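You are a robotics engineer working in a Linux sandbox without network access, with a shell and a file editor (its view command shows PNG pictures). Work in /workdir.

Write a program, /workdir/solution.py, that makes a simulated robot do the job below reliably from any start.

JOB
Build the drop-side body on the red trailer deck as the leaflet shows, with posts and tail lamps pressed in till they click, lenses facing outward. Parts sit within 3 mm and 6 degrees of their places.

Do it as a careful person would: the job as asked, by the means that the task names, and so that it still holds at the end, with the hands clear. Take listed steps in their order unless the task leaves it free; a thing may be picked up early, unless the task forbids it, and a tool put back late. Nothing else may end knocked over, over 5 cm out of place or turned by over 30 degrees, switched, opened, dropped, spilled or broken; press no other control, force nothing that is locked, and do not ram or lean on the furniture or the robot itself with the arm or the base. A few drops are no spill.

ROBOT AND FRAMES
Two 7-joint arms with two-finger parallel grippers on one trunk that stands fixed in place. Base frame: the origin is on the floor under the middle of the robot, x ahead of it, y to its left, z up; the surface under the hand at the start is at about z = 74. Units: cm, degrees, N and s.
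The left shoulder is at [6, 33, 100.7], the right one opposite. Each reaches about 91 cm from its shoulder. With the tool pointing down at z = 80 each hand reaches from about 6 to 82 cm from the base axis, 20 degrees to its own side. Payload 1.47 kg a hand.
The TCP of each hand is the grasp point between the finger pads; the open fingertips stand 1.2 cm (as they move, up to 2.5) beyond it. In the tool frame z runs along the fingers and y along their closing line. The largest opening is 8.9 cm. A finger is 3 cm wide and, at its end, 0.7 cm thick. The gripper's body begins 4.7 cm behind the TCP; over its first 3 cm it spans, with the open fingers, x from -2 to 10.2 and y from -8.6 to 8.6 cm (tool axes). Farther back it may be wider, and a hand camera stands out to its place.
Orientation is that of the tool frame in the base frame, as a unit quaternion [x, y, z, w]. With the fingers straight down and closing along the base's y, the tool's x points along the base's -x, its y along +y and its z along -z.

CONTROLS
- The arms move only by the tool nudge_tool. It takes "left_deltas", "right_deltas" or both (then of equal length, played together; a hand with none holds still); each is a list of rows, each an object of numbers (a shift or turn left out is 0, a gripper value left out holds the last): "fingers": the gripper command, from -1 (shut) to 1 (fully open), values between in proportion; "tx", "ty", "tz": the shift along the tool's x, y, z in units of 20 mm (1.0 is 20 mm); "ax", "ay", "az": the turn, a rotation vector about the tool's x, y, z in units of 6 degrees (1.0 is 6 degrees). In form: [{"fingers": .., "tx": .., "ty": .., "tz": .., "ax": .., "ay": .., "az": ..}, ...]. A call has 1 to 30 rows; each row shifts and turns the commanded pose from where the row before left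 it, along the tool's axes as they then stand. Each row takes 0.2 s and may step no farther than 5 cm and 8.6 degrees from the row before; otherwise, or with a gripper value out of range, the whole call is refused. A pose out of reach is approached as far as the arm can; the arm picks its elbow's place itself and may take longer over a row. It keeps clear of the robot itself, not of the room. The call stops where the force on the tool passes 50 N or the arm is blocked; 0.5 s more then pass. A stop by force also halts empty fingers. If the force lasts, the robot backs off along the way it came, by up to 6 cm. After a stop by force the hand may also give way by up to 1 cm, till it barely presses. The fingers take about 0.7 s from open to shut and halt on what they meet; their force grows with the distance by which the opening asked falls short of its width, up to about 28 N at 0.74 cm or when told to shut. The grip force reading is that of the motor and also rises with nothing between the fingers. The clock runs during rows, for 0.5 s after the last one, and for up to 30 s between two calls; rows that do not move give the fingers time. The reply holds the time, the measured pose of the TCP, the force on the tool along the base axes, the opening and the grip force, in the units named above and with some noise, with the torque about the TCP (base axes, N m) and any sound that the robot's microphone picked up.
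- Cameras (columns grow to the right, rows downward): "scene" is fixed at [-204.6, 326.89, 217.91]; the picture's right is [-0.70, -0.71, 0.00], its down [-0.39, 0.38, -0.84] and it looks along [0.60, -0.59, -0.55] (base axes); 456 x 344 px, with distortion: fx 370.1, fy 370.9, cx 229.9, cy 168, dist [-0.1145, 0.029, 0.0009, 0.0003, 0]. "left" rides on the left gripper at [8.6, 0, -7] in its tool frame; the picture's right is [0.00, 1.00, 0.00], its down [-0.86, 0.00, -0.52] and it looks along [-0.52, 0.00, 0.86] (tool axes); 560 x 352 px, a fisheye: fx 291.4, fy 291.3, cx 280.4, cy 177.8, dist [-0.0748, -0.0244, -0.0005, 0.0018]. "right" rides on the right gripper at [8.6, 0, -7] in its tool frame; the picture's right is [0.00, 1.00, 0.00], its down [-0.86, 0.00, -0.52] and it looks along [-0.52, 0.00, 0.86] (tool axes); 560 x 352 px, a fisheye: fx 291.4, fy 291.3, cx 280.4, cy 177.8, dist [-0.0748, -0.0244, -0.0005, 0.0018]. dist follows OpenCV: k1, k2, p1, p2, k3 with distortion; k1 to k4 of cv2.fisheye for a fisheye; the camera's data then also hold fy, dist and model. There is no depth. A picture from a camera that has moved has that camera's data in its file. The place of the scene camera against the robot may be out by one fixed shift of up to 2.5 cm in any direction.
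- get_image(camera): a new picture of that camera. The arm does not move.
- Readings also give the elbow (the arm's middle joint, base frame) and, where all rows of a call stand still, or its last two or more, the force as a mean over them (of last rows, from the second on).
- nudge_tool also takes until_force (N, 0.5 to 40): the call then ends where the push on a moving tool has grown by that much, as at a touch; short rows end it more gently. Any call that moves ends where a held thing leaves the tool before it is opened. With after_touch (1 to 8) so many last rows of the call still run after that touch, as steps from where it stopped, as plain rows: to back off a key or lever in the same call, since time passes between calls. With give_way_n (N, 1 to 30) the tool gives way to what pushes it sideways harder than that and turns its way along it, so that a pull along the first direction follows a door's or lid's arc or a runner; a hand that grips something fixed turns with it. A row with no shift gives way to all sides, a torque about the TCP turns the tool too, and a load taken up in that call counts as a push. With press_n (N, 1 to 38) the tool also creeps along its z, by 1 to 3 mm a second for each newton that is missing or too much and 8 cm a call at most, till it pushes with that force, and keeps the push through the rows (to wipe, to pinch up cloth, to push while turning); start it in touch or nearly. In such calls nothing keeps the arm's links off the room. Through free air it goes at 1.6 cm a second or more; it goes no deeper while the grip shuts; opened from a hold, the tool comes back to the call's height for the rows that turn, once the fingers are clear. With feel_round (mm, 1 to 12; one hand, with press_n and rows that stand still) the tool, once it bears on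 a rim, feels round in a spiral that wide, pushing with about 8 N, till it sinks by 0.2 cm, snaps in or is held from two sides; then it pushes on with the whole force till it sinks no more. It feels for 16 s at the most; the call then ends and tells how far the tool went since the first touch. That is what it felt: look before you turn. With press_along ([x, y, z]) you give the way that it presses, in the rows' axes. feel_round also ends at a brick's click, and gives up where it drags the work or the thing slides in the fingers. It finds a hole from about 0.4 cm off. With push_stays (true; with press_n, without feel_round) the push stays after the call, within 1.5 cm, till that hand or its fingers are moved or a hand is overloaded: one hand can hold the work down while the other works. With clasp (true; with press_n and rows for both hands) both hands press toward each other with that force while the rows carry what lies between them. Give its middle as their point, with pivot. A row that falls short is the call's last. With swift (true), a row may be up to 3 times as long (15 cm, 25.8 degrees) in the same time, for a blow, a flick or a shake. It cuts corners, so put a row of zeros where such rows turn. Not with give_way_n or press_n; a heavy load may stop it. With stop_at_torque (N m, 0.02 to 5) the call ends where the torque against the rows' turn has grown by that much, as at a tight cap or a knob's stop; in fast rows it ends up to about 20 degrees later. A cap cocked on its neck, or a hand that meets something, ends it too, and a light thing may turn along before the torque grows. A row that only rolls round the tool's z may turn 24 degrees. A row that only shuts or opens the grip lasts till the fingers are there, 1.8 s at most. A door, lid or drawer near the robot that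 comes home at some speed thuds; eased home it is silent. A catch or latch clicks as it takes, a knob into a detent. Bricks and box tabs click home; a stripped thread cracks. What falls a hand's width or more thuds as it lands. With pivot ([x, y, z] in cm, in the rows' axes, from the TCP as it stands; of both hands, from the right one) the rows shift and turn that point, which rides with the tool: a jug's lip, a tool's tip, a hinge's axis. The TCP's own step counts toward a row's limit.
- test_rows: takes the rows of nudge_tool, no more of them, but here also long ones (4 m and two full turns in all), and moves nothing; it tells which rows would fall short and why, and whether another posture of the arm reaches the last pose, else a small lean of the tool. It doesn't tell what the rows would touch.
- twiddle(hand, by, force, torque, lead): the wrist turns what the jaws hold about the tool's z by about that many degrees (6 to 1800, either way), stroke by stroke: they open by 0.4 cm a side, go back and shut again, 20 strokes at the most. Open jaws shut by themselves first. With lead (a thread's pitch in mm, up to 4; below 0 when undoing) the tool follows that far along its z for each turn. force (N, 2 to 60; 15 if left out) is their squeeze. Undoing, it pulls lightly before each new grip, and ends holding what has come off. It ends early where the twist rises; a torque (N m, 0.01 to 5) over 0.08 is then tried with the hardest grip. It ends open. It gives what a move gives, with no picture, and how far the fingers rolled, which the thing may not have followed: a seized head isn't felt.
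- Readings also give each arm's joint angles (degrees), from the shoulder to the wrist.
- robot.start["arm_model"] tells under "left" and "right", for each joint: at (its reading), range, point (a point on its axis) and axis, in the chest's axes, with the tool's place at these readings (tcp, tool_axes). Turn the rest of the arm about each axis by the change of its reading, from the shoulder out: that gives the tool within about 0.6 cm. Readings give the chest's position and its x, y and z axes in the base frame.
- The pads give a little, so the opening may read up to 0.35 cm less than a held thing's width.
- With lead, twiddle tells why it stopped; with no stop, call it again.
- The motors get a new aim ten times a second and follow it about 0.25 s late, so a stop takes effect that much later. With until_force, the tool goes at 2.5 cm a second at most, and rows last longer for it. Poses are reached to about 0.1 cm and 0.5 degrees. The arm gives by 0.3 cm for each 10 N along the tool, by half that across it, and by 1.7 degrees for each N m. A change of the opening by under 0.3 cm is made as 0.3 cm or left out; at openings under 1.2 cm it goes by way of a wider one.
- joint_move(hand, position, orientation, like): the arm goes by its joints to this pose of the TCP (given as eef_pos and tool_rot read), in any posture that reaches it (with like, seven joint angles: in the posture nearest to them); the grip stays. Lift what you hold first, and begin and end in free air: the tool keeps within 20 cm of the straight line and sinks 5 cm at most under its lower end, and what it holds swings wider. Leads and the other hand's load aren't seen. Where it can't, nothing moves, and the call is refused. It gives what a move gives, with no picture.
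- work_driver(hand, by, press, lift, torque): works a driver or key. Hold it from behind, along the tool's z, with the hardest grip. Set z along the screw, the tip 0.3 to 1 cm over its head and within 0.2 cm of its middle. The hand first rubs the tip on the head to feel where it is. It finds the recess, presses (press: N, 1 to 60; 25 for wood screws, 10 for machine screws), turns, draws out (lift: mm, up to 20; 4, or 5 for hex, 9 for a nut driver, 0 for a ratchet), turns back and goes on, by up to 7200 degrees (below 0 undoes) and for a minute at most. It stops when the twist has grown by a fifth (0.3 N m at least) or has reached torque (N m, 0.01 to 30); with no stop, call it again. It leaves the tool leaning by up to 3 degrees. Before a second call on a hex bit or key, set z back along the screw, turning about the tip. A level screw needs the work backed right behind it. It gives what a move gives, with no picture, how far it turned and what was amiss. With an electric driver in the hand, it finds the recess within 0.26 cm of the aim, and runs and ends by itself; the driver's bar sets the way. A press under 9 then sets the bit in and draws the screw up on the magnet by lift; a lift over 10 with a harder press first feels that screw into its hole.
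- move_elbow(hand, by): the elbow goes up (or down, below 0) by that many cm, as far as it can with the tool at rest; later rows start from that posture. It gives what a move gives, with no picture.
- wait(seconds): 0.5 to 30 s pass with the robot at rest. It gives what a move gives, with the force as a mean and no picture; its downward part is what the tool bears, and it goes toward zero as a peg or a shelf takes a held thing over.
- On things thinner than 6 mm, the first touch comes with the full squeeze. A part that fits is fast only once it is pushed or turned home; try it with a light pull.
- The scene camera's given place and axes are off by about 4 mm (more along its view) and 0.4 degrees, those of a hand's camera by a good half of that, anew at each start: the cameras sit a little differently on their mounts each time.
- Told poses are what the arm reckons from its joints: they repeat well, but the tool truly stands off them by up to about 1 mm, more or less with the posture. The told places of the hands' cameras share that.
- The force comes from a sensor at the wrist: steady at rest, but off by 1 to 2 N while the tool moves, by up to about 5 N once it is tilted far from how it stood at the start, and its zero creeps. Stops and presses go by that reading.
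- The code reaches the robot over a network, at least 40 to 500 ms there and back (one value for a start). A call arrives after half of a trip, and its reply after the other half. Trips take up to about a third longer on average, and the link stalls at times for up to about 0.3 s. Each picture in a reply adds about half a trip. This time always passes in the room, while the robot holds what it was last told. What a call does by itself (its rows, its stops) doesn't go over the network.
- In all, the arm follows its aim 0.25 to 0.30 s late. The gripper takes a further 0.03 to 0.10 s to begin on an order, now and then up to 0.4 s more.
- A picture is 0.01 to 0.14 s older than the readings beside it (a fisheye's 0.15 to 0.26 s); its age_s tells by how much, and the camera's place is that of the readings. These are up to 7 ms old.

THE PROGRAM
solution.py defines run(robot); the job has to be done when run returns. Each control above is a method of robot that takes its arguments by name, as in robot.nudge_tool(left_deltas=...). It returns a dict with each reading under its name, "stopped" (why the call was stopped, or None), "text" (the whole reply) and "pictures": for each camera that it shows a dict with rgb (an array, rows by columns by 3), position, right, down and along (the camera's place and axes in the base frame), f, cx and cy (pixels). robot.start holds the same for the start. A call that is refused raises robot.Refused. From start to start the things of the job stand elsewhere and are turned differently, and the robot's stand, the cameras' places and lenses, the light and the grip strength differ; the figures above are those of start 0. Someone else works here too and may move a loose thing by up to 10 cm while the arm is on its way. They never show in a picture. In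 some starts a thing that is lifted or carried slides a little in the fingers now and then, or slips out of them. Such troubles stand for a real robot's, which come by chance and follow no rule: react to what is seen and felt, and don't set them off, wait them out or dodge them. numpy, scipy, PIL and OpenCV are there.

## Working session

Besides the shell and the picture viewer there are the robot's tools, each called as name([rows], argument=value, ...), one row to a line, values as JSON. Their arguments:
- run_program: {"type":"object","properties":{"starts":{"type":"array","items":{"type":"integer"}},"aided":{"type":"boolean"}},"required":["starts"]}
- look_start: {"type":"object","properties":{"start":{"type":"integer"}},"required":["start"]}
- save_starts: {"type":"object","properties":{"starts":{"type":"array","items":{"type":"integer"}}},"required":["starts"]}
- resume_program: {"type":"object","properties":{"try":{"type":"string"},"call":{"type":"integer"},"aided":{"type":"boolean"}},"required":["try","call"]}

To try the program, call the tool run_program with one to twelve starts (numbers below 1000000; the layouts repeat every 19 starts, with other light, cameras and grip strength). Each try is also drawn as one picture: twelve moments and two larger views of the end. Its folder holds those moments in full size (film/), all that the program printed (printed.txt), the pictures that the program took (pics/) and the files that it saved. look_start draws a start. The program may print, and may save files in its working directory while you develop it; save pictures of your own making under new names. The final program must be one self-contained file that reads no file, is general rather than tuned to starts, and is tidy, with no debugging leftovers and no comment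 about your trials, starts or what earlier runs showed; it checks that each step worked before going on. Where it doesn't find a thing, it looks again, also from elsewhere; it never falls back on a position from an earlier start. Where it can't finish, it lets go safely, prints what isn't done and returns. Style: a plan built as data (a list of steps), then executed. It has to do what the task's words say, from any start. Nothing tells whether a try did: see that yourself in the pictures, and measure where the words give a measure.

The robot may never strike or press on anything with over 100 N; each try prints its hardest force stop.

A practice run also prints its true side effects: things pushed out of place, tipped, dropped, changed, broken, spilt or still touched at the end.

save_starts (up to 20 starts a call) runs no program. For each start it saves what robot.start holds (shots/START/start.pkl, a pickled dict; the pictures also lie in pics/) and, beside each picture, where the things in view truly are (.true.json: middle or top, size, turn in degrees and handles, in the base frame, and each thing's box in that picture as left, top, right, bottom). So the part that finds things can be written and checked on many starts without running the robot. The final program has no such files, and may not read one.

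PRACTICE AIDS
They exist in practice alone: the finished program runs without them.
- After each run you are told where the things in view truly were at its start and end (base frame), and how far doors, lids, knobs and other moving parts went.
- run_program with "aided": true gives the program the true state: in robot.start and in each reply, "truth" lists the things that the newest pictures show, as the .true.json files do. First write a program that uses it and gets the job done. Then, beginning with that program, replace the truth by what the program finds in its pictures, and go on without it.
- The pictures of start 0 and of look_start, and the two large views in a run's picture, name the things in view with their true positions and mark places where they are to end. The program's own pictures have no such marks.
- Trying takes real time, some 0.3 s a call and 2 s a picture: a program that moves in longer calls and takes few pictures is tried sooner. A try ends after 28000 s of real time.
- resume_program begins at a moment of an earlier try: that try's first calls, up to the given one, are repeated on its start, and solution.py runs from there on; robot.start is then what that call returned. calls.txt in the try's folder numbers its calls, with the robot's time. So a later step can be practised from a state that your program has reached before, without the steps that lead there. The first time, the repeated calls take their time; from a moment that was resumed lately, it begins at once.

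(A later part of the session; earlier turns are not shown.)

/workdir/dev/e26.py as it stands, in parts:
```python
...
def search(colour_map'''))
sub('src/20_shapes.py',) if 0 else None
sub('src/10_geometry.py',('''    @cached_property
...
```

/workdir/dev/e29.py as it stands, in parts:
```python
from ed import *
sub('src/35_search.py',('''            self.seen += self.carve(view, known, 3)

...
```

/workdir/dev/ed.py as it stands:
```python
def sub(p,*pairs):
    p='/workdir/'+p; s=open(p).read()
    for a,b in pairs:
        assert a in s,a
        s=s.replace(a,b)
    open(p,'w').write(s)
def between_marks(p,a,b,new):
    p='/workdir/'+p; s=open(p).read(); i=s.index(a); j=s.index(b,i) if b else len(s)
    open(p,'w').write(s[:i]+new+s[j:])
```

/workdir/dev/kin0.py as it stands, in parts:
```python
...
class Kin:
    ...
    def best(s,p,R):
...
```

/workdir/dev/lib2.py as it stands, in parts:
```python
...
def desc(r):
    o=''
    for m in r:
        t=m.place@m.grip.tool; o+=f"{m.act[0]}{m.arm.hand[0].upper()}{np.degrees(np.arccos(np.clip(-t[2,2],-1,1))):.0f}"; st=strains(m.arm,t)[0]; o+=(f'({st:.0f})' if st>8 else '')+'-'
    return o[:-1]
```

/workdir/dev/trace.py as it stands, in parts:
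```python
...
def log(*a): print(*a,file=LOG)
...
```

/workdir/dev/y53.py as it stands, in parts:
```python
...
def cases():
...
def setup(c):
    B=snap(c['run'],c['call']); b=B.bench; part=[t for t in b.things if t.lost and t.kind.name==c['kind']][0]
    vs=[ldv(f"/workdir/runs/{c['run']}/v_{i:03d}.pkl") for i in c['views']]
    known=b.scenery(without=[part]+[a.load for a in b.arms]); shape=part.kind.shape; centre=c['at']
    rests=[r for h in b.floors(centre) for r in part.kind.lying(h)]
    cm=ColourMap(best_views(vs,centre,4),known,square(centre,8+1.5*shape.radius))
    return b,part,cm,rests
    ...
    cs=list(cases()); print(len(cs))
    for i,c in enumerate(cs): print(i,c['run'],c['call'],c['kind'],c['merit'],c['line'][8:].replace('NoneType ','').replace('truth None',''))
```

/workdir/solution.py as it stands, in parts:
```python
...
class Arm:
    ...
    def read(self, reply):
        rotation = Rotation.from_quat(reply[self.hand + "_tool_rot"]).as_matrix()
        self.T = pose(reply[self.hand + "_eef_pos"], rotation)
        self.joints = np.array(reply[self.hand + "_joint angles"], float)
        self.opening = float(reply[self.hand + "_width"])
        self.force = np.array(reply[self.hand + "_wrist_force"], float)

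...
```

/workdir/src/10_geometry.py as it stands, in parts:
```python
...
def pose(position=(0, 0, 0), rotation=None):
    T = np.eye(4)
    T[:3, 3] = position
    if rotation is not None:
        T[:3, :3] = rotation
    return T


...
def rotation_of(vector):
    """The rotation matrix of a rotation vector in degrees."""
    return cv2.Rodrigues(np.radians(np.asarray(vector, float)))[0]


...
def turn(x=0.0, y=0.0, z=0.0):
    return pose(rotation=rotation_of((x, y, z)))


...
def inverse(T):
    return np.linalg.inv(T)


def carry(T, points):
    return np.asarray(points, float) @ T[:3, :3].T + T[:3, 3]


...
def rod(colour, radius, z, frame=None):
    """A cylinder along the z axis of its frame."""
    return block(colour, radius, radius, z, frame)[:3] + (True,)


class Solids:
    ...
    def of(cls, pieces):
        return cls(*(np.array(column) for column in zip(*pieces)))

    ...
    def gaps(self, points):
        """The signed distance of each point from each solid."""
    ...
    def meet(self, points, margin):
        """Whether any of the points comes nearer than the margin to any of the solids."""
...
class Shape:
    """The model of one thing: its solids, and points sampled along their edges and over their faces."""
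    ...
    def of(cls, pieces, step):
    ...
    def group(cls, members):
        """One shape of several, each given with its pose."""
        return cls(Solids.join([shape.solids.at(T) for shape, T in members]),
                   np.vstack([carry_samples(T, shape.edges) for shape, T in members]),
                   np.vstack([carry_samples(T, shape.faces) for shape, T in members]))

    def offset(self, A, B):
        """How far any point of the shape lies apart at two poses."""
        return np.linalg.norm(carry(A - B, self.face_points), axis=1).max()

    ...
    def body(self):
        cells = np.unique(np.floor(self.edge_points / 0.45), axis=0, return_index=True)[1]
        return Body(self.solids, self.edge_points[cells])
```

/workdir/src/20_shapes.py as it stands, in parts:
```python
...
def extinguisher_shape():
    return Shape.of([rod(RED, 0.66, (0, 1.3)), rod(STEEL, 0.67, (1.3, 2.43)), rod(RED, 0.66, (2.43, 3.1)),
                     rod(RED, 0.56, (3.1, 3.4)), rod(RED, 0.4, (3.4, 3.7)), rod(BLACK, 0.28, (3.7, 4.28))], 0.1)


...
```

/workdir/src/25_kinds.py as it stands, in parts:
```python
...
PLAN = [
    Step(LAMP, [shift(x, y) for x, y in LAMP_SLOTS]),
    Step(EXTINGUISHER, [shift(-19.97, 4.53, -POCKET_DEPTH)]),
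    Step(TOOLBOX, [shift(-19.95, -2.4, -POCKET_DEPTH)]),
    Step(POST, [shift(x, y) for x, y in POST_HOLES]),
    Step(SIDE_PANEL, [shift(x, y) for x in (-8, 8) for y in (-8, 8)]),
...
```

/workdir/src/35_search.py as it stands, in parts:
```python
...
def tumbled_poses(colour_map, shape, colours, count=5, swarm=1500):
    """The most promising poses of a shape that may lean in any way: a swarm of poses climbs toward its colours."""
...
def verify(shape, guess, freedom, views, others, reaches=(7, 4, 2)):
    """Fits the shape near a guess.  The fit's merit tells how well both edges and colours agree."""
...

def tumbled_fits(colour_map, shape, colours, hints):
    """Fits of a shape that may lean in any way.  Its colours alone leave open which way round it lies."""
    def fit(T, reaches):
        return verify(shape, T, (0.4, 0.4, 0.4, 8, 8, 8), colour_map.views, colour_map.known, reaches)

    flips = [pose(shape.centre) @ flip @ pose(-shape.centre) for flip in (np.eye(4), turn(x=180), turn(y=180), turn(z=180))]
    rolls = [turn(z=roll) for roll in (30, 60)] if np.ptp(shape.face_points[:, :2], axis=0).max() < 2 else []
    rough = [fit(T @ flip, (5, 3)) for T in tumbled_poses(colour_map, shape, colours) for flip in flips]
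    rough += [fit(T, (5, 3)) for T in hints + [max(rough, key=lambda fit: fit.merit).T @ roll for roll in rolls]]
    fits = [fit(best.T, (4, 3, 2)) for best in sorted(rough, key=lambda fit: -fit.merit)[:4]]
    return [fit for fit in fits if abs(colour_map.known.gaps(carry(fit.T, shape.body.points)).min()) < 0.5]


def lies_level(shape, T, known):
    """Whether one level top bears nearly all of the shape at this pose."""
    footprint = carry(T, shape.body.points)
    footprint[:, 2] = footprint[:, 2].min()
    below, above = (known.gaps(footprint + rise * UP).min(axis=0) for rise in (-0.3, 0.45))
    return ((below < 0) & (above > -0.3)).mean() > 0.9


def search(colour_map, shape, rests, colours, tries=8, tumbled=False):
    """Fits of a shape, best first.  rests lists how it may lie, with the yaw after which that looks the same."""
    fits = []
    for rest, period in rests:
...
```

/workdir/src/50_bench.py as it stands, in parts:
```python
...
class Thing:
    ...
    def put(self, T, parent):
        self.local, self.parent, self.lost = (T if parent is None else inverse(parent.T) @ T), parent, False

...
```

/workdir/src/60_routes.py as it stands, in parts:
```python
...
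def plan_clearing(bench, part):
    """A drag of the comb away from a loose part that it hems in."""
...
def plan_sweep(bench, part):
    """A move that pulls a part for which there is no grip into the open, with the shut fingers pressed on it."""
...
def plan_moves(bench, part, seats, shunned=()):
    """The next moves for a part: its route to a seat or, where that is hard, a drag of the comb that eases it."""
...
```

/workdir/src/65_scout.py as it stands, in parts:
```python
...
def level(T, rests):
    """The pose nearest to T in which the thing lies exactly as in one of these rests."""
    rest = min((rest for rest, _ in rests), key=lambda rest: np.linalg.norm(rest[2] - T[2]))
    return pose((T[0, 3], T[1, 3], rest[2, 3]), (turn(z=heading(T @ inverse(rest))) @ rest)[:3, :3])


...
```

```bash
cd /workdir/dev && cat > e30.py <<'EOF'
from ed import *
sub('src/20_shapes.py',('''    return Shape.of([rod(RED, 0.66, (0, 1.3)), rod(STEEL, 0.67, (1.3, 2.43)), rod(RED, 0.66, (2.43, 3.1)),
                     rod(RED, 0.56, (3.1, 3.4)), rod(RED, 0.4, (3.4, 3.7)), rod(BLACK, 0.28, (3.7, 4.28))], 0.1)''',
'''    return Shape.of([rod(RED, 0.6, (0, 1.3)), rod(STEEL, 0.66, (1.3, 2.43)), rod(RED, 0.6, (2.43, 3.1)),
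                     rod(RED, 0.53, (3.1, 3.3)), rod(RED, 0.37, (3.3, 3.8)), rod(BLACK, 0.27, (3.8, 4.24))], 0.1)'''))
between_marks('src/35_search.py','def tumbled_fits','def lies_level','''def tumbled_fits(colour_map, shape, colours, hints):
    """Fits of a shape that may lean in any way, best first.  Its colours leave open which way round it lies."""
    def fit(T, reaches, looseness=1.0):
        freedom = looseness * np.array([0.4, 0.4, 0.4, 8, 8, 8])
        return verify(shape, T, freedom, colour_map.views, colour_map.known, reaches)

    def best_first(fits):
        resting = (fit for fit in fits if abs(colour_map.known.gaps(carry(fit.T, shape.body.points)).min()) < 0.5)
        return sorted(resting, key=lambda fit: -fit.merit)

    centre, chance = pose(shape.centre), np.random.default_rng(0)
    flips = [centre @ flip @ inverse(centre) for flip in (np.eye(4), turn(x=180), turn(y=180), turn(z=180))]
    rough = [fit(T @ flip, (5, 3)) for T in tumbled_poses(colour_map, shape, colours) for flip in flips]
    rough += [fit(T, (5, 3)) for T in hints]
    fits = best_first(fit(best.T, (4, 3, 2)) for best in sorted(rough, key=lambda fit: -fit.merit)[:4])
    for edge in chance.integers(len(shape.edges), size=40 * bool(fits)):  # tips the best about one of its edges
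        point, way = shape.edge_points[edge], shape.edge_ways[edge]
        hinge = pose(point + chance.normal(0, 0.5) * way, rotation_of(chance.uniform(-55, 55) * way)) @ pose(-point)
        if not colour_map.known.meet(carry(fits[0].T @ hinge, shape.body.points), -1.0):
            fits[:1] = best_first([fits[0], fit(fits[0].T @ hinge, (9, 5, 3, 2), 2.0)])[:1]
    return fits


''')
EOF
python e30.py; cat > y58.py <<'EOF'
import glob,re,collections,numpy as np
D=collections.defaultdict(list)
for run in sorted(glob.glob('/workdir/runs/03[2-9]*')+glob.glob('/workdir/runs/02[678]*')):
    act='-'
    for l in open(run+'/log.txt'):
        m=re.match(r'([A-Z]{4,5}) ',l)
        if m: act=m.group(1)
        m=re.match(r'  fit (.*?) \[.*\] ([0-9.]+) (\d+)',l)
        if m and m.group(1)!='load': D[act,m.group(1)].append(float(m.group(2)))
for k in sorted(D):
    if len(D[k])>8: print(k,len(D[k]),np.percentile(D[k],(0,3,10,50)).round(2))
EOF
python y58.py; cat > y59.py <<'EOF'
from y53 import *
cs=list(cases())
for n in map(int,sys.argv[1:]):
    c=cs[n]; b,part,cm,rests=setup(c); shape=part.kind.shape
    t=time.time(); fits=search(cm,shape,rests,part.kind.colours,tumbled=True); f=fits[0]
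    T=f.T; flat=level(T,rests); leans=shape.offset(flat,T)>.3; part.put(T if leans else flat,None)
    step=[s for s in PLAN if s.kind is part.kind][0]; t1=time.time()-t
    seats=[s for s in step.seats if not any(x.seat is s for x in b.things)]
    print(n,c['kind'],c['line'][8:].replace('NoneType ','').replace('truth None',''),'\n    %.2f'%f.merit,carry(f.T,shape.centre),f.T[2,:3],'leans' if leans else 'flat','%.0fs'%t1,desc(plan_moves(b,part,seats) or plan_clearing(b,part) or plan_sweep(b,part)))
EOF
OMP_NUM_THREADS=1 timeout 500 python y59.py 0 3 4 5 6 15 16 17 19 23 29 36 39 43 45 58 59 60 63 65 66
```

```text
('DRAG', 'panel comb') 49 [0.65 0.65 0.68 0.72]
('SEAT', 'deck') 1112 [0.59 0.71 0.75 0.84]
('SEAT', 'fire extinguisher') 33 [0.26 0.52 0.6  0.78]
('SEAT', 'headboard') 33 [0.57 0.63 0.66 0.88]
('SEAT', 'ridge pole') 61 [0.5  0.53 0.58 0.77]
('SEAT', 'roof bow') 95 [0.55 0.67 0.83 0.96]
('SEAT', 'side panel') 145 [0.17 0.51 0.65 0.81]
('SEAT', 'tailgate') 52 [0.14 0.17 0.21 0.82]
('SEAT', 'toolbox') 32 [0.74 0.76 0.8  0.91]
('TAKE', 'bow rack') 90 [0.74 0.77 0.8  0.88]
('TAKE', 'fire extinguisher') 42 [0.24 0.45 0.56 0.68]
('TAKE', 'headboard') 35 [0.45 0.62 0.69 0.8 ]
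('TAKE', 'panel comb') 191 [0.35 0.64 0.67 0.72]
('TAKE', 'pole rest') 62 [0.42 0.52 0.54 0.66]
('TAKE', 'post') 195 [0.48 0.64 0.68 0.76]
('TAKE', 'post block') 192 [0.51 0.57 0.62 0.72]
('TAKE', 'ridge pole') 76 [0.36 0.47 0.52 0.74]
('TAKE', 'roof bow') 101 [0.38 0.54 0.87 0.94]
('TAKE', 'side panel') 148 [0.09 0.54 0.65 0.78]
('TAKE', 'tail lamp') 231 [0.   0.56 0.6  0.71]
('TAKE', 'tailgate') 41 [0.58 0.59 0.63 0.76]
('TAKE', 'toolbox') 35 [0.01 0.82 0.86 0.93]
0 tail lamp [58.03 11.82 74.60] up [-1.00 0.00 0.00]  
    0.70 [58.05 11.82 74.6 ] [-1. -0.  0.] flat 11s dL0
3 toolbox [53.41 8.87 80.08] up [0.00 0.00 1.00] truth ('[-0.01 0.03 0.02]', 0) 
    0.67 [53.44  8.92 80.12] [ 0.03 -0.01  1.  ] flat 14s tL0-sL0
4 post [69.00 -28.29 74.80] up [-1.00 0.00 0.00] truth ('[0.10 0.09 0.00]', 90) 
    0.70 [ 69.   -28.29  74.8 ] [-1.  0. -0.] flat 10s sR0
5 post [72.87 -37.43 77.70] up [-0.00 -0.01 1.00] truth ('[0.13 0.03 0.10]', 0) 
    0.42 [ 72.96 -37.38  77.94] [-0.02 -0.01  1.  ] leans 9s tR1-sR0
6 side panel [73.24 3.26 76.22] up [0.00 0.02 1.00] truth ('[-0.04 0.04 0.08]', 0) 
    0.50 [73.16  3.24 76.3 ] [-0.   -0.01 -1.  ] leans 18s tL30-oL78-tR72-sR0
15 tail lamp [39.60 1.05 79.19] up [-1.00 0.00 0.00]  
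    0.57 [39.6   1.07 79.36] [-0.96  0.27 -0.07] leans 8s sL0
16 tail lamp [46.77 26.23 74.60] up [-1.00 0.00 0.00] truth ('[0.23 0.07 -0.00]', 90) 
    0.76 [46.77 26.24 74.61] [-1. -0.  0.] flat 6s tL0-oL43-tR47-sR0
17 toolbox [69.70 10.33 75.52] up [0.00 0.00 -1.00] truth ('[0.10 -0.03 -0.02]', 180) 
    0.89 [69.69 10.33 75.63] [ 0. -0. -1.] flat 10s tL0-oL90-tR90-sR0
19 side panel [62.70 12.10 76.30] up [-0.01 -0.01 -1.00] truth ('[0.10 -0.00 0.00]', 0) 
    0.52 [62.65 12.08 76.42] [ 0.   -0.01  1.  ] leans 16s tL1-sL0
23 post [72.35 -37.94 74.80] up [-1.00 0.00 0.00] truth ('[0.15 0.04 0.00]', 90) 
    0.81 [ 72.36 -37.94  74.81] [-1. -0.  0.] flat 12s tR15-rR15-tR0-oR43-tL47-sL0
29 tail lamp [63.89 42.97 74.60] up [1.00 0.00 0.00]  
    0.60 [63.9  42.96 74.6 ] [ 1. -0.  0.] flat 7s tL0-oL49-tR56-sR15
36 side panel [48.21 10.43 74.30] up [-0.00 1.00 -0.00]  
    0.80 [48.21 10.43 74.17] [0. 1. 0.] flat 9s tL20-oL52-tR45-sR0
39 tail lamp [51.79 5.38 74.60] up [1.00 0.00 0.00]  
    0.51 [51.79  5.38 74.59] [ 1.  0. -0.] flat 7s tR45-rR45-tL0-oL43-tR47-sR0
43 roof bow [60.59 -41.70 75.58] up [0.00 1.00 0.00]  
    0.66 [ 60.6  -41.75  75.14] [ 0.05  1.   -0.03] leans 14s tR4-oR42-tL48-sL0
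45 fire extinguisher [62.19 44.58 74.62] up [-1.00 0.00 0.00]  
    0.68 [62.21 44.59 74.62] [-1.  0. -0.] flat 5s tL0-oL43-tR47-sR30
58 fire extinguisher [35.12 35.92 75.88] up [0.12 0.42 -0.90]  
    0.39 [35.53 35.94 76.12] [-0. -0.  1.] flat 5s tL15-sL15
59 fire extinguisher [35.52 35.85 76.14] up [0.00 0.00 1.00]  
    0.42 [35.52 35.92 76.12] [-0. -0.  1.] flat 5s tL15-sL15
60 side panel [74.54 30.91 75.54] up [0.11 0.99 0.04]  
    0.69 [74.18 31.11 77.3 ] [-0.1   0.72  0.68] leans 12s tL44(10)-oL44-tR46-sR0
63 fire extinguisher [62.69 20.09 76.14] up [0.00 0.00 1.00]  
    0.37 [62.66 20.1  76.11] [-0.  0.  1.] flat 5s tL15-sL15
65 fire extinguisher [67.76 45.57 74.62] up [-1.00 0.00 0.00]  
    0.76 [67.75 45.59 74.61] [-1.  0. -0.] flat 4s tL0-oL43-tR47-sR30
66 post [59.14 15.40 79.31] up [-1.00 0.00 0.00]  
    0.54 [59.15 15.39 79.31] [-1.  0. -0.] flat 9s tL0-oL43-tR47-sR0
```

```bash
cd /workdir && ls && cat build.sh && ls dev/*.txt dev/*.off 2>/dev/null; wc -l src/*; ./build.sh dev/trace.py && python -c "import ast;ast.parse(open('solution.py').read())" && echo ok; df -h /workdir | tail -1
```

```text
__pycache__
build.sh
dev
mont.py
pics
runs
shots
solution.py
src
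start0
v
#!/bin/bash
# build.sh [extra dev files...]
cd /workdir; cat src/*.py "$@" > solution.py; python -m py_compile solution.py && wc -l solution.py
dev/drop.off
dev/resume.txt
   288 src/10_geometry.py
   143 src/20_shapes.py
   200 src/25_kinds.py
   261 src/30_vision.py
   324 src/35_search.py
    46 src/37_calibration.py
   182 src/40_arms.py
    85 src/50_bench.py
   293 src/60_routes.py
    67 src/62_travel.py
   311 src/65_scout.py
   281 src/70_builder.py
  2481 total
2613 solution.py
ok
/dev/vda        252G  8.7G   73G  11% /
```

```bash
cd /workdir && cat dev/resume.txt; echo ---; cat dev/trace.py
```

```text
/workdir/runs/023_start30/s_0346.pkl
---


import pickle, time, traceback, os
np.set_printoptions(precision=2,suppress=True,linewidth=190)
LOG=open('log.txt','w',buffering=1); T0=time.time(); COUNT={'call':0,'pic':0}; CTX={}
def log(*a): print(*a,file=LOG)
def f2(v): return '['+' '.join('%.2f'%x for x in v)+']'
def wrap(cls,name,before=None,after=None):
    raw=cls.__dict__[name] if isinstance(cls,type) else globals()[name]; old=raw.__func__ if isinstance(raw,staticmethod) else raw
    def new(*a,**k):
        c=before(*a,**k) if before else None
        r=old(*a,**k)
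        if after: after(r,c,*a,**k)
        return r
    if isinstance(cls,type): setattr(cls,name,staticmethod(new) if isinstance(raw,staticmethod) else new)
    else: globals()[name]=new
def _call(self,control,**arguments):
    COUNT['call']+=1
    try: reply=control(**arguments)
    except self.robot.Refused as e: log('   REFUSED',self.hand,str(e)[:200]); raise
    CTX['reply']=reply
    try: _oldcall(self,lambda **k:reply)
    except Trouble: state(self,'DROP',self.T); raise
_oldcall=Arm._call; Arm._call=_call
def brief(t): return (t or '').replace('the force on the tool changed by as much as was asked; the commanded pose now lies on the row\'s line, as far along as the tool got','UF').replace(' hand)',')').replace('the commanded pose','cp')[:230]
def state(a,tag,goal):
    r=CTX.get('reply',{}); log('   #%d t%.0f'%(COUNT['call'],r.get('clock',0)),a.hand[0],tag,f2(a.T[:3,3]),'e',f2(a.T[:3,3]-goal[:3,3]),'%.1f'%angle_between(a.T,goal),'F',np.round(a.force,0),'w%.2f'%a.opening,brief(a.stopped),r.get('heard') or '')
wrap(Arm,'slide',lambda a,*t,**k:a.aim,lambda r,c,a,*t,**k:state(a,'slide'+''.join(' %s%s'%(n[0],v) for n,v in k.items() if n in('until_force','press_n')),t[-1] if t else c))
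wrap(Arm,'swing',None,lambda r,c,a,t,*x:state(a,'swing' if r else 'SWINGFAIL',t))
wrap(Arm,'set_fingers',None,lambda r,c,a,o:state(a,'fing%.1f'%o,a.aim))
def _look(r,c,a):
    COUNT['call']+=1; COUNT['pic']+=1; r.name='%03d'%COUNT['pic']; d=dict(r.__dict__); d['image']=r.image.astype(np.float16); b=CTX.get('bench')
    if b: d['things']=[(t.kind.name,t.T,type(t.parent).__name__) for t in b.things if not t.lost]; d['truth']=CTX.get('truth'); d['grip']=a.grip and a.grip.tool; d['partner']=(a.partner.T,a.partner.opening)
    pickle.dump(d,open('v_%s.pkl'%r.name,'wb')); log('   #%d look'%COUNT['call'],a.hand[0],r.name)
wrap(Arm,'look',None,_look)
class Spy:
    def __init__(s,r): s.r=r
    def __getattr__(s,k): return getattr(s.r,k)
    def get_image(s,**k):
        r=s.r.get_image(**k); CTX['truth']=r.get('truth'); return r
wrap(Scout,'refit',None,lambda f,c,s,view,thing,freedom,pivot,*a,**k:None if k or len(a)>1 else log('  fit',thing.kind.name,f2(six_of(inverse(thing.T@pivot)@f.T@pivot)),'%.2f %.0f'%(f.support,f.amount)))
wrap(None,'search',None,lambda f,c,cm,shape,rests,colours,*a,**k:log('  search',' '.join('%.2f'%x.merit for x in f[:3]),np.round(carry(f[0].T,shape.centre),1)) if f and not a else None)
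wrap(Scout,'refit_load',lambda s,v,a:a.load.T@a.grip.tool,lambda r,c,s,v,a:log('  fit load',f2(six_of(inverse(c)@a.load.T@a.grip.tool)),'0.00 0'))
wrap(Scout,'misfit',None,lambda r,c,*a:log('  misfit %.2f %.1f'%r))
wrap(Scout,'find_again',lambda s,t:log('  FIND AGAIN',t.kind.name))
def _snap(tag):
    b=CTX['bench']; idx={id(t):i for i,t in enumerate(b.things)}
    pickle.dump(dict(things=[(t.kind.name,t.local,t.parent.hand if isinstance(t.parent,Arm) else idx.get(id(t.parent)),None if t.seat is None else [(i,j) for i,st in enumerate(PLAN) for j,s in enumerate(st.seats) if s is t.seat][0]) for t in b.things],clutter=b.clutter,voxels=CTX['builder'].scout.clutter.__dict__,
        arms=[(a.mount,a.aim,a.balance,None if a.grip is None else a.load.kind.grips.index(a.grip),a.told_mount) for a in b.arms],start=CTX['start'],dragged=CTX['builder'].dragged,extra=[(t.lost,t.socket and (idx[id(t.socket[0])],t.socket[1])) for t in b.things]),open('s_%04d.pkl'%COUNT['call'],'wb'))
for _n in('take','offer','rest','drag','sweep','seat'):
    wrap(Builder,_n,(lambda n:lambda s,p,m:log('%s %s %s lean %.0f at %s real %.0f'%(n.upper(),p.kind.name,m.arm.hand,np.degrees(np.arccos(np.clip(-(m.place@m.grip.tool)[2,2],-1,1))),f2(m.place[:3,3]),time.time()-T0)))(_n))
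wrap(Builder,'next_moves',lambda s,*a:(_snap(''),log('== resume at',COUNT['call'])))
wrap(Scout,'find_again',lambda s,*a:(_snap(''),log('== resume at',COUNT['call'])))
wrap(Builder,'insert',None,lambda r,c,arm,goal,*a:log('  inserted',r,f2(arm.T[:3,3]-goal[:3,3])))
_oldinit=Trouble.__init__
def _tinit(self,*a): log('  TROUBLE',*a); _oldinit(self,*a)
Trouble.__init__=_tinit
def _init(r,c,s,robot):
    CTX['bench']=s.bench; CTX['builder']=s
wrap(Builder,'__init__',None,_init)
KINDS={k.name:k for k in (DECK,COMB,POST_BLOCK,BOW_RACK,POLE_REST,LEAFLET,TOOLBOX,LAMP,EXTINGUISHER,LAMP_BLOCK,POST,BOW,POLE,SIDE_PANEL,TAILGATE,HEADBOARD)}
_run=run
def run(robot):
    if 'arm_model' in robot.start and robot.start['clock']<0.01:
        CTX['start']={k:({h:{q:(x[::64,::64] if q=='rgb' else x) for q,x in p.items()} for h,p in v.items()} if k=='pictures' else v) for k,v in robot.start.items()}
    else:
        d=pickle.load(open(open('/workdir/dev/resume.txt').read().strip(),'rb')); CTX['start']=d['start']; now=robot.start; real=robot
        class Rb:
            start=d['start']
            def __getattr__(s,k): return getattr(real,k)
        robot=Rb()
        def restore(self,views):
            b=self.bench; b.clutter=d['clutter']; self.clutter=Clutter.__new__(Clutter); self.clutter.__dict__.update(d['voxels']); b.things=[Thing(KINDS[n],l) for n,l,_,_ in d['things']]; b.deck=b.things[0]; CTX['builder'].dragged=d['dragged']
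            for t,(_,_,p,seat) in zip(b.things,d['things']):
                t.parent=None if p is None else b.arms[HANDS.index(p)] if isinstance(p,str) else b.things[p]; t.seat=None if seat is None else PLAN[seat[0]].seats[seat[1]]
                if isinstance(p,str): t.parent.load=t
            for t,(lost,so) in zip(b.things,d['extra']): t.lost=lost; t.socket=so and (b.things[so[0]],so[1])
            for a,(m,aim,bal,g,tm) in zip(b.arms,d['arms']):
                a.read(now); a.mount,a.aim,a.balance,a.told_mount=m,aim,bal,tm; a.grip=None if g is None else a.load.kind.grips[g]
            COUNT['call']=int(open('/workdir/dev/resume.txt').read().strip()[-8:-4])
        Scout.survey=restore
    try: _run(Spy(robot))
    except Exception: log(traceback.format_exc()); print(traceback.format_exc()[-600:])
    import resource; log('END real %.0f cpu %.0f mem %d'%(time.time()-T0,time.process_time(),resource.getrusage(resource.RUSAGE_SELF).ru_maxrss/1024))

if os.path.exists('/workdir/dev/drop.txt'):
    import random
    DROP=eval(open('/workdir/dev/drop.txt').read()); RND=random.Random()
    def _let_fall(arm,why):
        log('FORCED DROP',arm.load.kind.name,why,f2(arm.load.centre)); arm.load.fallen=getattr(arm.load,'fallen',0)+1
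        arm._play([{'fingers':float(min(1,2*(arm.opening+1.0)/WIDE_OPEN-1))},{'tz':0.}]); part=arm.load; arm.load=arm.grip=None; part.lose(); raise Trouble('forced drop')
    _swing=Arm.swing
    def swing(arm,target,q,*x):
        part=arm.load
        if part is not None and not getattr(part,'fallen',0) and RND.random()<DROP.get(part.kind.name,0):
            s=RND.random()*1.15-.15; h=arm.joints+s*(q-arm.joints)
            if s>0: _swing(arm,arm.kinematics.forward(h[None])[0][0],h)
            _let_fall(arm,'swing %.2f'%s)
        return _swing(arm,target,q,*x)
    Arm.swing=swing
    _take=Builder.take
    def take(s,part,move):
        _take(s,part,move)
        if not getattr(part,'fallen',0) and part.socket and RND.random()<DROP.get(part.kind.name,0)*.3: _let_fall(move.arm,'lift')
    Builder.take=take
    _carry=Builder.carry_out
    def carry_out(s,step):
        while True:
            try: return _carry(s,step)
            except Impasse as e:
                log('GIVE UP',e); s.stand_back()
                loose=[t for t in s.bench.things if t.kind is step.kind and t.seat is None]; t=max(loose,key=lambda t:(t.lost,t.parent is None))
                if t.lost: t.put(shift(0,300,0),None)
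                t.seat=s.open_seats(step)[0]
                for o in s.bench.things: o.lost=False
    Builder.carry_out=carry_out
def _found(r,c,s,t):
    s.pilot; tr=[x for x in CTX.get('truth') or [] if t.kind.name.split()[-1] in x['name']]
    x=min(tr,key=lambda x:np.linalg.norm(x['centre']-t.centre)) if tr else None
    log('  FOUND',f2(t.centre),'up',f2(t.T[2,:3]),type(t.parent).__name__,'truth',x and (f2(x['centre']-t.centre),x['tilt']))
wrap(Scout,'find_again',None,_found)
if os.path.exists('/workdir/dev/limit.txt'):
    LEFT=[int(open('/workdir/dev/limit.txt').read())]
    def _count(r,c,*a):
        LEFT[0]-=1
        if LEFT[0]<=0: raise Impasse('dev limit')
    wrap(Builder,'fit_part',None,_count)
def _tru(t):
    tr=[x for x in CTX.get('truth') or [] if t.kind.name.split()[-1] in x['name']]
    x=min(tr,key=lambda x:np.linalg.norm(x['centre']-t.centre)) if tr else None
    return '' if x is None else 'truth-belief %s'%f2((x['centre']-t.centre)@t.T[:3,:3])
wrap(Scout,'confirm_from_side',lambda s,a:(a.load,a.load.T,a.load.centre),lambda r,c,s,a:log('  SIDE',f2((c[0].centre-c[2])@c[1][:3,:3]),'%.1f'%angle_between(c[1],c[0].T),_tru(c[0])))
```

```bash
cd /workdir && cat src/10_geometry.py src/20_shapes.py
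```

```text
"""Builds the drop-side body on the trailer deck, step by step as the leaflet shows.

Lengths are in cm, angles in degrees, forces in N.  A pose is a 4 x 4 matrix.
"""
import heapq
import itertools
from collections import defaultdict
from contextlib import suppress
from dataclasses import dataclass, replace
from functools import cached_property, lru_cache, partial

import cv2
import numpy as np
from scipy.spatial.transform import Rotation

HANDS = ("left", "right")
TABLE_Z = 74.0
UP = np.array([0.0, 0.0, 1.0])


# ---------------------------------------------------------------- poses

def pose(position=(0, 0, 0), rotation=None):
    T = np.eye(4)
    T[:3, 3] = position
    if rotation is not None:
        T[:3, :3] = rotation
    return T


def shift(x=0.0, y=0.0, z=0.0):
    return pose((x, y, z))


def rotation_of(vector):
    """The rotation matrix of a rotation vector in degrees."""
    return cv2.Rodrigues(np.radians(np.asarray(vector, float)))[0]


def vector_of(rotation):
    """The rotation vector, in degrees, of a rotation matrix or a pose."""
    return Rotation.from_matrix(rotation[:3, :3]).as_rotvec(degrees=True)


def turn(x=0.0, y=0.0, z=0.0):
    return pose(rotation=rotation_of((x, y, z)))


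def twist(six):
    return pose(six[:3], rotation_of(six[3:]))


def six_of(T):
    return np.r_[T[:3, 3], vector_of(T)]


def inverse(T):
    return np.linalg.inv(T)


def carry(T, points):
    return np.asarray(points, float) @ T[:3, :3].T + T[:3, 3]


def moved(T, by):
    """The pose T shifted along the base axes."""
    return pose(by) @ T


def unit(v):
    return v / (np.linalg.norm(v, axis=-1, keepdims=True) + 1e-12)


def distance(A, B):
    return float(np.linalg.norm(A[:3, 3] - B[:3, 3]))


def angle_between(A, B):
    cosine = (np.trace(A[:3, :3].T @ B[:3, :3]) - 1) / 2
    return float(np.degrees(np.arccos(np.clip(cosine, -1, 1))))


def heading(T):
    return float(np.degrees(np.arctan2(T[1, 0], T[0, 0])))


def between(A, B, share):
    """The pose a share of the way from A to B."""
    rotation = A[:3, :3] @ rotation_of(share * vector_of(A[:3, :3].T @ B[:3, :3]))
    return pose(A[:3, 3] + share * (B[:3, 3] - A[:3, 3]), rotation)


# ---------------------------------------------------------------- solids

(WOOD, BROWN, RED, AMBER, YELLOW, GREEN, BLUE, GREY, WHITE, BLACK, HOLE, STEEL, ANY) = range(13)


def block(colour, x, y, z, frame=None):
    """A box between the given bounds; a single number stands for minus and plus that much."""
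    bounds = np.array([(-b, b) if np.isscalar(b) else b for b in (x, y, z)], float)
    centre = pose(bounds.mean(axis=1))
    return (centre if frame is None else frame @ centre), np.ptp(bounds, axis=1) / 2, colour, False


def rod(colour, radius, z, frame=None):
    """A cylinder along the z axis of its frame."""
    return block(colour, radius, radius, z, frame)[:3] + (True,)


class Solids:
    """A set of boxes and cylinders, each with a frame, half sizes and a colour."""

    def __init__(self, frames, halves, colours, rounds):
        self.frames, self.halves, self.colours, self.rounds = frames, halves, colours, rounds

    @classmethod
    def of(cls, pieces):
        return cls(*(np.array(column) for column in zip(*pieces)))

    @classmethod
    def join(cls, sets):
        columns = ("frames", "halves", "colours", "rounds")
        return cls(*(np.concatenate([getattr(s, c) for s in sets]) for c in columns))

    def at(self, T):
        return Solids(T @ self.frames, self.halves, self.colours, self.rounds)

    def subset(self, which):
        return Solids(self.frames[which], self.halves[which], self.colours[which], self.rounds[which])

    def gaps(self, points):
        """The signed distance of each point from each solid."""
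        local = np.abs((points[None] - self.frames[:, None, :3, 3]) @ self.frames[:, :3, :3])
        if self.rounds.any():
            local[self.rounds, :, 0] = np.hypot(local[self.rounds, :, 0], local[self.rounds, :, 1])
            local[self.rounds, :, 1] = -1e3
        over = local - self.halves[:, None]
        outside = np.maximum(over, 0)
        return np.sqrt(np.einsum("ijk,ijk->ij", outside, outside)) + np.minimum(over.max(axis=2), 0)

    def bounds(self, margin=0.0):
        extents = np.einsum("nij,nj->ni", np.abs(self.frames[:, :3, :3]), self.halves) + margin
        return self.frames[:, :3, 3] - extents, self.frames[:, :3, 3] + extents

    def fill(self, origin, cell, counts):
        """Which points of a grid lie well inside the solids."""
        filled = np.zeros(counts, bool)
        firsts, ends = (np.clip(np.ceil((bound - origin) / cell), 0, counts).astype(int) for bound in self.bounds())
        for i in np.nonzero((ends > firsts).all(axis=1))[0]:
            cells = np.mgrid[tuple(map(slice, firsts[i], ends[i]))].reshape(3, -1)
            filled[tuple(cells)] |= self.subset([i]).gaps(origin + cells.T * cell)[0] < -0.2
        return filled

    def meet(self, points, margin):
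        """Whether any of the points comes nearer than the margin to any of the solids."""
        lows, highs = self.bounds(margin)
        near = ((highs > points.min(axis=0)) & (lows < points.max(axis=0))).all(axis=1)
        if not near.any():
            return False
        points = points[((points > lows[near].min(axis=0)) & (points < highs[near].max(axis=0))).all(axis=1)]
        return bool(len(points)) and bool((self.subset(near).gaps(points) < margin).any())

    def cast(self, origin, rays):
        """For each unit ray from the origin: the range, colour and normal of what it meets first."""
        offset = self.frames[:, :3, 3] - origin
        radius = np.linalg.norm(self.halves, axis=1)
        along = rays @ offset.T
        ray, solid = np.nonzero(((offset ** 2).sum(axis=1) - along ** 2 < radius ** 2) & (along > -radius))
        axes, half, is_round = self.frames[solid, :3, :3], self.halves[solid], self.rounds[solid]
        start = -np.einsum("nij,ni->nj", axes, offset[solid])
        way = np.einsum("nij,ni->nj", axes, rays[ray])
        way[np.abs(way) < 1e-9] = 1e-9
        enter, leave = (-np.sign(way) * half - start) / way, (np.sign(way) * half - start) / way
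        s, w = start[is_round, :2], way[is_round, :2]
        a, b = (w * w).sum(axis=1), (s * w).sum(axis=1)
        root = b * b - a * ((s * s).sum(axis=1) - half[is_round, 0] ** 2)
        spread = np.where(root > 0, np.sqrt(np.abs(root)), -1.0)
        enter[is_round, :2], leave[is_round, :2] = ((-b - spread) / a)[:, None], ((-b + spread) / a)[:, None]
        near = enter.max(axis=1)
        hits = np.nonzero((near < leave.min(axis=1)) & (near > 0))[0]
        hits = hits[np.argsort(-near[hits])]
        face = enter[hits].argmax(axis=1)
        normal = -np.sign(way[hits]) * np.eye(3)[face]
        curved = is_round[hits] & (face < 2)
        normal[curved] = unit((start[hits] + near[hits, None] * way[hits])[curved] * (1, 1, 0))
        ranges, colours, normals = np.full(len(rays), 1e4), np.full(len(rays), ANY), np.zeros((len(rays), 3))
        ranges[ray[hits]] = near[hits]
        colours[ray[hits]] = self.colours[solid[hits]]
        normals[ray[hits]] = np.einsum("nij,nj->ni", axes[hits], normal)
        return ranges, colours, normals


@dataclass
class Body:
    """Solids with points on their edges, to test for clearance."""
    solids: Solids
    points: np.ndarray

    @classmethod
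    def join(cls, bodies):
        return cls(Solids.join([body.solids for body in bodies]), np.vstack([body.points for body in bodies]))

    def at(self, T):
        return Body(self.solids.at(T), carry(T, self.points))

    def touches(self, other, margin=0.0):
        return other.solids.meet(self.points, margin) or self.solids.meet(other.points, margin)


def spaced(half, step):
    """The middles of equal pieces, about a step long, of the span from -half to half."""
    count = max(1, int(round(2 * half / step)))
    return (np.arange(count) + 0.5) * 2 * half / count - half


def sample_box(half, step):
    """Rows of point, direction and 0 for the edges; rows of point, normal and area for the faces."""
    edges, faces = [], []
    for a, b, c in ((0, 1, 2), (1, 2, 0), (2, 0, 1)):
        for along, sb, sc in itertools.product(spaced(half[a], step), (-1, 1), (-1, 1)):
            row = np.zeros(7)
            row[[a, b, c, 3 + a]] = along, sb * half[b], sc * half[c], 1
            edges.append(row)
        us, vs = spaced(half[b], 2.5 * step), spaced(half[c], 2.5 * step)
        area = 4 * half[b] * half[c] / (len(us) * len(vs))
        for side, u, v in itertools.product((-1, 1), us, vs):
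            row = np.zeros(7)
            row[[a, b, c, 3 + a, 6]] = side * half[a], u, v, side, area
            faces.append(row)
    return np.array(edges), np.array(faces)


def sample_rod(half, step):
    """As for a box, with -1 for the rims.  Points on the axis, with the radius, stand for the outline."""
    radius, length = half[0], half[2]
    edges = [(0, 0, z, 0, 0, 1, radius) for z in spaced(length, step)]
    edges += [(radius * np.cos(a), radius * np.sin(a), z, -np.sin(a), np.cos(a), 0, -1)
              for a in spaced(np.pi, min(step / radius, 0.6)) for z in (-length, length)]
    heights, around = spaced(length, 2.5 * step), spaced(np.pi, 0.8)
    area = 4 * np.pi * radius * length / (len(heights) * len(around))
    faces = [(radius * np.cos(a), radius * np.sin(a), z, np.cos(a), np.sin(a), 0, area)
             for a in around for z in heights]
    faces += [(ring * np.cos(a), ring * np.sin(a), z, 0, 0, np.sign(z), np.pi * radius ** 2 / len(around) / 2)
              for ring in (0.45 * radius, 0.87 * radius) for a in around for z in (-length, length)]
    return np.array(edges, float), np.array(faces, float)


def carry_samples(T, rows):
    return np.c_[carry(T, rows[:, :3]), rows[:, 3:6] @ T[:3, :3].T, rows[:, 6:]]


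class Shape:
    """The model of one thing: its solids, and points sampled along their edges and over their faces."""

    def __init__(self, solids, edges, faces):
        self.solids, self.edges, self.faces = solids, edges, faces
        self.edge_points, self.edge_ways, (self.edge_radii, self.edge_steps) = edges[:, :3], edges[:, 3:6], edges[:, 6:].T
        self.face_points, self.face_normals = faces[:, :3], faces[:, 3:6]
        self.face_areas, self.face_colours = faces[:, 6], faces[:, 7].astype(int)
        self.centre = (self.face_points.min(axis=0) + self.face_points.max(axis=0)) / 2
        self.radius = np.linalg.norm(self.face_points - self.centre, axis=1).max()

    @classmethod
    def of(cls, pieces, step):
        solids, edges, faces = Solids.of(pieces), [], []
        for frame, half, colour, is_round in pieces:
            edge, face = (carry_samples(frame, rows) for rows in (sample_rod if is_round else sample_box)(half, step))
            edges.append(np.c_[edge, np.full(len(edge), step)])
            faces.append(np.c_[face, np.full(len(face), colour)])
        edges, faces = np.vstack(edges), np.vstack(faces)
        return cls(solids, edges[(solids.gaps(edges[:, :3]).min(axis=0) > -0.01) | (edges[:, 6] > 0)],
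                   faces[solids.gaps(faces[:, :3] + 0.004 * faces[:, 3:6]).min(axis=0) > 0])

    @classmethod
    def group(cls, members):
        """One shape of several, each given with its pose."""
        return cls(Solids.join([shape.solids.at(T) for shape, T in members]),
                   np.vstack([carry_samples(T, shape.edges) for shape, T in members]),
                   np.vstack([carry_samples(T, shape.faces) for shape, T in members]))

    def offset(self, A, B):
        """How far any point of the shape lies apart at two poses."""
        return np.linalg.norm(carry(A - B, self.face_points), axis=1).max()

    @cached_property
    def body(self):
        cells = np.unique(np.floor(self.edge_points / 0.45), axis=0, return_index=True)[1]
        return Body(self.solids, self.edge_points[cells])


# ---------------------------------------------------------------- the shapes of the kit

# The deck's frame lies in the middle of its top, with x toward the tail lamps.  Every part's frame
# lies where the part bears when it is fitted, with z up.  A holder's frame lies on the table.
DECK_HEIGHT = 4.6
POST_HEIGHT = 5.2
POCKET_DEPTH = 0.82
CRADLE_HEIGHT = 6.92
POST_HOLES = [(x, y) for x in (-16, 0, 16) for y in (-8, 8)]
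LAMP_SLOTS = [(19.8, -5.5), (19.8, 5.5)]
ALONG_X = turn(y=90)
BOTH_SIDES = (np.eye(4), turn(z=180))
UPSIDE_DOWN = shift(z=4.6) @ turn(y=180)  # of a panel


def ledge_pieces():
    """The front ledge with its two pockets, and the rear one with its two slots."""
    rims = [((-22.18, -21.45), 7.0), ((-18.45, -17.05), 7.0), ((-21.45, -18.45), (-7.0, -5.32)),
            ((-21.45, -18.45), (0.52, 3.75)), ((-21.45, -18.45), (5.3, 7.0)),
            ((-21.45, -20.75), (3.75, 5.3)), ((-19.2, -18.45), (3.75, 5.3))]
    return ([block(GREY, x, y, (-POCKET_DEPTH, 0)) for x, y in rims]
            + [block(GREY, (-22.18, -17.05), 7.0, (-1.75, -POCKET_DEPTH)), block(GREY, (17.05, 21.18), 8.5, (-1.75, 0))]
            + [block(HOLE, 0.24, 0.55, (0, 0.012), shift(x, y)) for x, y in LAMP_SLOTS])


def deck_shape():
    return Shape.of([block(RED, 17.05, 9.08, (-1.75, 0)), block(WOOD, 15.2, 7.19, (0, 0.012)),
                     block(ANY, 16.0, 6.0, (-DECK_HEIGHT, -1.75))] + ledge_pieces()
                    + [block(HOLE, 0.49, 0.49, (0, 0.012), shift(x, y)) for x, y in POST_HOLES], 0.2)


def post_shape():
    ribs = [block(RED, 0.27, 0.27, (0, POST_HEIGHT), shift(x, y)) for x in (-0.53, 0.53) for y in (-0.53, 0.53)]
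    return Shape.of(ribs + [block(RED, 0.38, 0.38, (0, POST_HEIGHT)), block(RED, 0.42, 0.42, (-1.1, 0)),
                            block(RED, 0.33, 0.33, (-1.3, -1.1)), rod(STEEL, 0.25, (POST_HEIGHT, 6.2))], 0.12)


def panel_shape(colour, crest=False, stripes=False):
    pieces = [block(colour, 6.9, 0.3, (0, 4.6)), block(colour, 7.55, 0.2, (0, 4.6))]
    if crest:
        pieces.append(block(colour, 5.45, 0.23, (4.6, 6.8)))
        pieces += [block(colour, (-0.7, 0), 0.23, 1.3, side @ shift(6.2, 0, 5.7) @ turn(y=-34.3)) for side in BOTH_SIDES]
    painted = Shape.of(pieces + stripes * [block(ANY, 6.4, 0.31, (0.5, 4.1))], 0.2)
    return Shape(painted.solids, Shape.of(pieces, 0.2).edges, painted.faces)


def bow_shape():
    outline = [(0, 6.65), (3.0, 6.5), (5.8, 6.1), (7.0, 5.6), (7.75, 4.7), (8.0, 3.6), (8.0, 1.3)]
    pieces = []
    for side in BOTH_SIDES:
        for (x0, z0), (x1, z1) in zip(outline, outline[1:]):
            slope = np.degrees(np.arctan2(z0 - z1, x1 - x0))
            pieces.append(block(STEEL, (-0.05, np.hypot(x1 - x0, z1 - z0) + 0.05), 0.5, 0.27,
                                side @ shift(x0, 0, z0) @ turn(y=slope)))
        pieces += [rod(STEEL, 0.7, (0, 1.3), side @ shift(8.0)), block(STEEL, (0.5, 0.75), 0.5, (6.85, 8.0), side)]
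    return Shape.of(pieces, 0.15)


def pole_shape():
    return Shape.of([rod(STEEL, 0.41, 17.3, ALONG_X)]
                    + [rod(BLACK, 0.56, (17.3, 17.8), side @ ALONG_X) for side in BOTH_SIDES], 0.2)


def lamp_shape():
    lenses = [block(colour, (0.5, 0.7), 0.48, (0.06, 1.56), shift(0, y))
              for colour, y in ((RED, -1.05), (AMBER, 0), (RED, 1.05))]
    return Shape.of(lenses + [block(BLACK, 0.5, 1.7, (0, 1.62)), block(BLACK, 0.19, 0.5, (-1.02, 0))], 0.1)


def toolbox_shape():
    latches = [block(ANY, 1.44, 0.27, (1.55, 2.7), shift(0, y)) for y in (-1.6, 1.6)]
    return Shape.of([block(GREEN, 1.33, 2.75, (0, 2.5)), block(GREEN, 1.39, 2.8, (2.5, 3.05))] + latches, 0.15)


def extinguisher_shape():
    return Shape.of([rod(RED, 0.6, (0, 1.3)), rod(STEEL, 0.66, (1.3, 2.43)), rod(RED, 0.6, (2.43, 3.1)),
                     rod(RED, 0.53, (3.1, 3.3)), rod(RED, 0.37, (3.3, 3.8)), rod(BLACK, 0.27, (3.8, 4.24))], 0.1)


def comb_shape():
    teeth = [block(BROWN, 0.8, 0.2, (0.8, 2.2), shift(x, 3.3 * slot + y))
             for x in (-5.8, 5.8) for slot in np.arange(6) - 2.5 for y in (-0.54, 0.54)]
    return Shape.of([block(BROWN, 7.03, 9.7, (0, 0.8))] + teeth, 0.25)


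def pole_rest_shape():
    forks = [block(BROWN, 0.6, (0.5, 1.0), (2.95, 3.9), shift(x) @ side) for x in (-10, 10) for side in BOTH_SIDES]
    return Shape.of([block(BROWN, 11.0, 1.5, (0, 0.6))] + forks
                    + [block(BROWN, 0.6, 1.0, (0.6, 2.95), shift(x)) for x in (-10, 10)], 0.25)


def board_shape(x, y, height):
    return Shape.of([block(BROWN, x, y, (0, height))], 0.25)


def lamp_block_shape():
    return Shape.of([block(BROWN, 1.98, 3.6, (0, 1.5))]
                    + [block(HOLE, 0.57, 0.3, (1.5, 1.512), shift(0, y)) for y in (-2, 2)], 0.2)


def leaflet_shape():
    return Shape.of([block(WHITE, (0, 0.3), 21.0, (0, 29.8), shift(z=0.6) @ turn(y=29)),
                     block(ANY, (0.4, 15.0), 15.0, (0, 0.3))], 0.6)


# ---------------------------------------------------------------- the gripper

WIDE_OPEN = 8.9
HALF_FINGER = 1.5
DOWN = turn(y=180)


def fingertip(opening):
    """How far the fingertips stand beyond the TCP."""
    return float(np.interp(opening, (2.7, 4.3, 5.8, 7.4, WIDE_OPEN), (2.5, 2.35, 2.1, 1.7, 1.2)))


def finger_pieces(opening, shut_to=None):
    """The fingers with their links and the palm; with shut_to, all the room that they sweep in shutting."""
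    shut_to = opening if shut_to is None else shut_to
    tip, inner, outer = fingertip(shut_to), shut_to / 2, opening / 2
    return ([block(BLACK, HALF_FINGER, (inner, outer + 0.7), (tip - 1.6, tip), side) for side in BOTH_SIDES]
            + [block(BLACK, HALF_FINGER, (inner, outer + 1.3), (tip - 4.4, tip - 1.6), side) for side in BOTH_SIDES]
            + [block(BLACK, 1.6, (inner + 0.3, outer + 2.8), (tip - 6.4, tip - 4.4), side) for side in BOTH_SIDES]
            + [block(BLACK, 2.0, outer + 4.3, (-9.0, tip - 6.4))])


def housing_pieces():
    """The gripper's housing, its camera and the wrist."""
    return [block(ANY, 3.6, 5.4, (-17.0, -7.0)), block(ANY, (-5.9, -3.0), 1.8, (-12.0, -7.8)),
            block(ANY, (3.0, 10.9), 2.4, (-10.6, -6.3)), rod(ANY, 4.8, (-30.0, -17.0))]


@lru_cache(maxsize=None)
def hand_body(opening, shut_to=None):
    """The room that a hand needs: itself with a margin that is narrow at the fingers and wider behind them."""
    pieces = finger_pieces(opening, shut_to) + housing_pieces()
    margins = [0.1] * 4 + [0.3] * 2 + [0.6] * (len(pieces) - 6)
    shape = Shape.of([(frame, half + margin, colour, is_round)
                      for (frame, half, colour, is_round), margin in zip(pieces, margins)], 1.0)
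    return Body(shape.solids, np.vstack([shape.edge_points, shape.face_points]))
```

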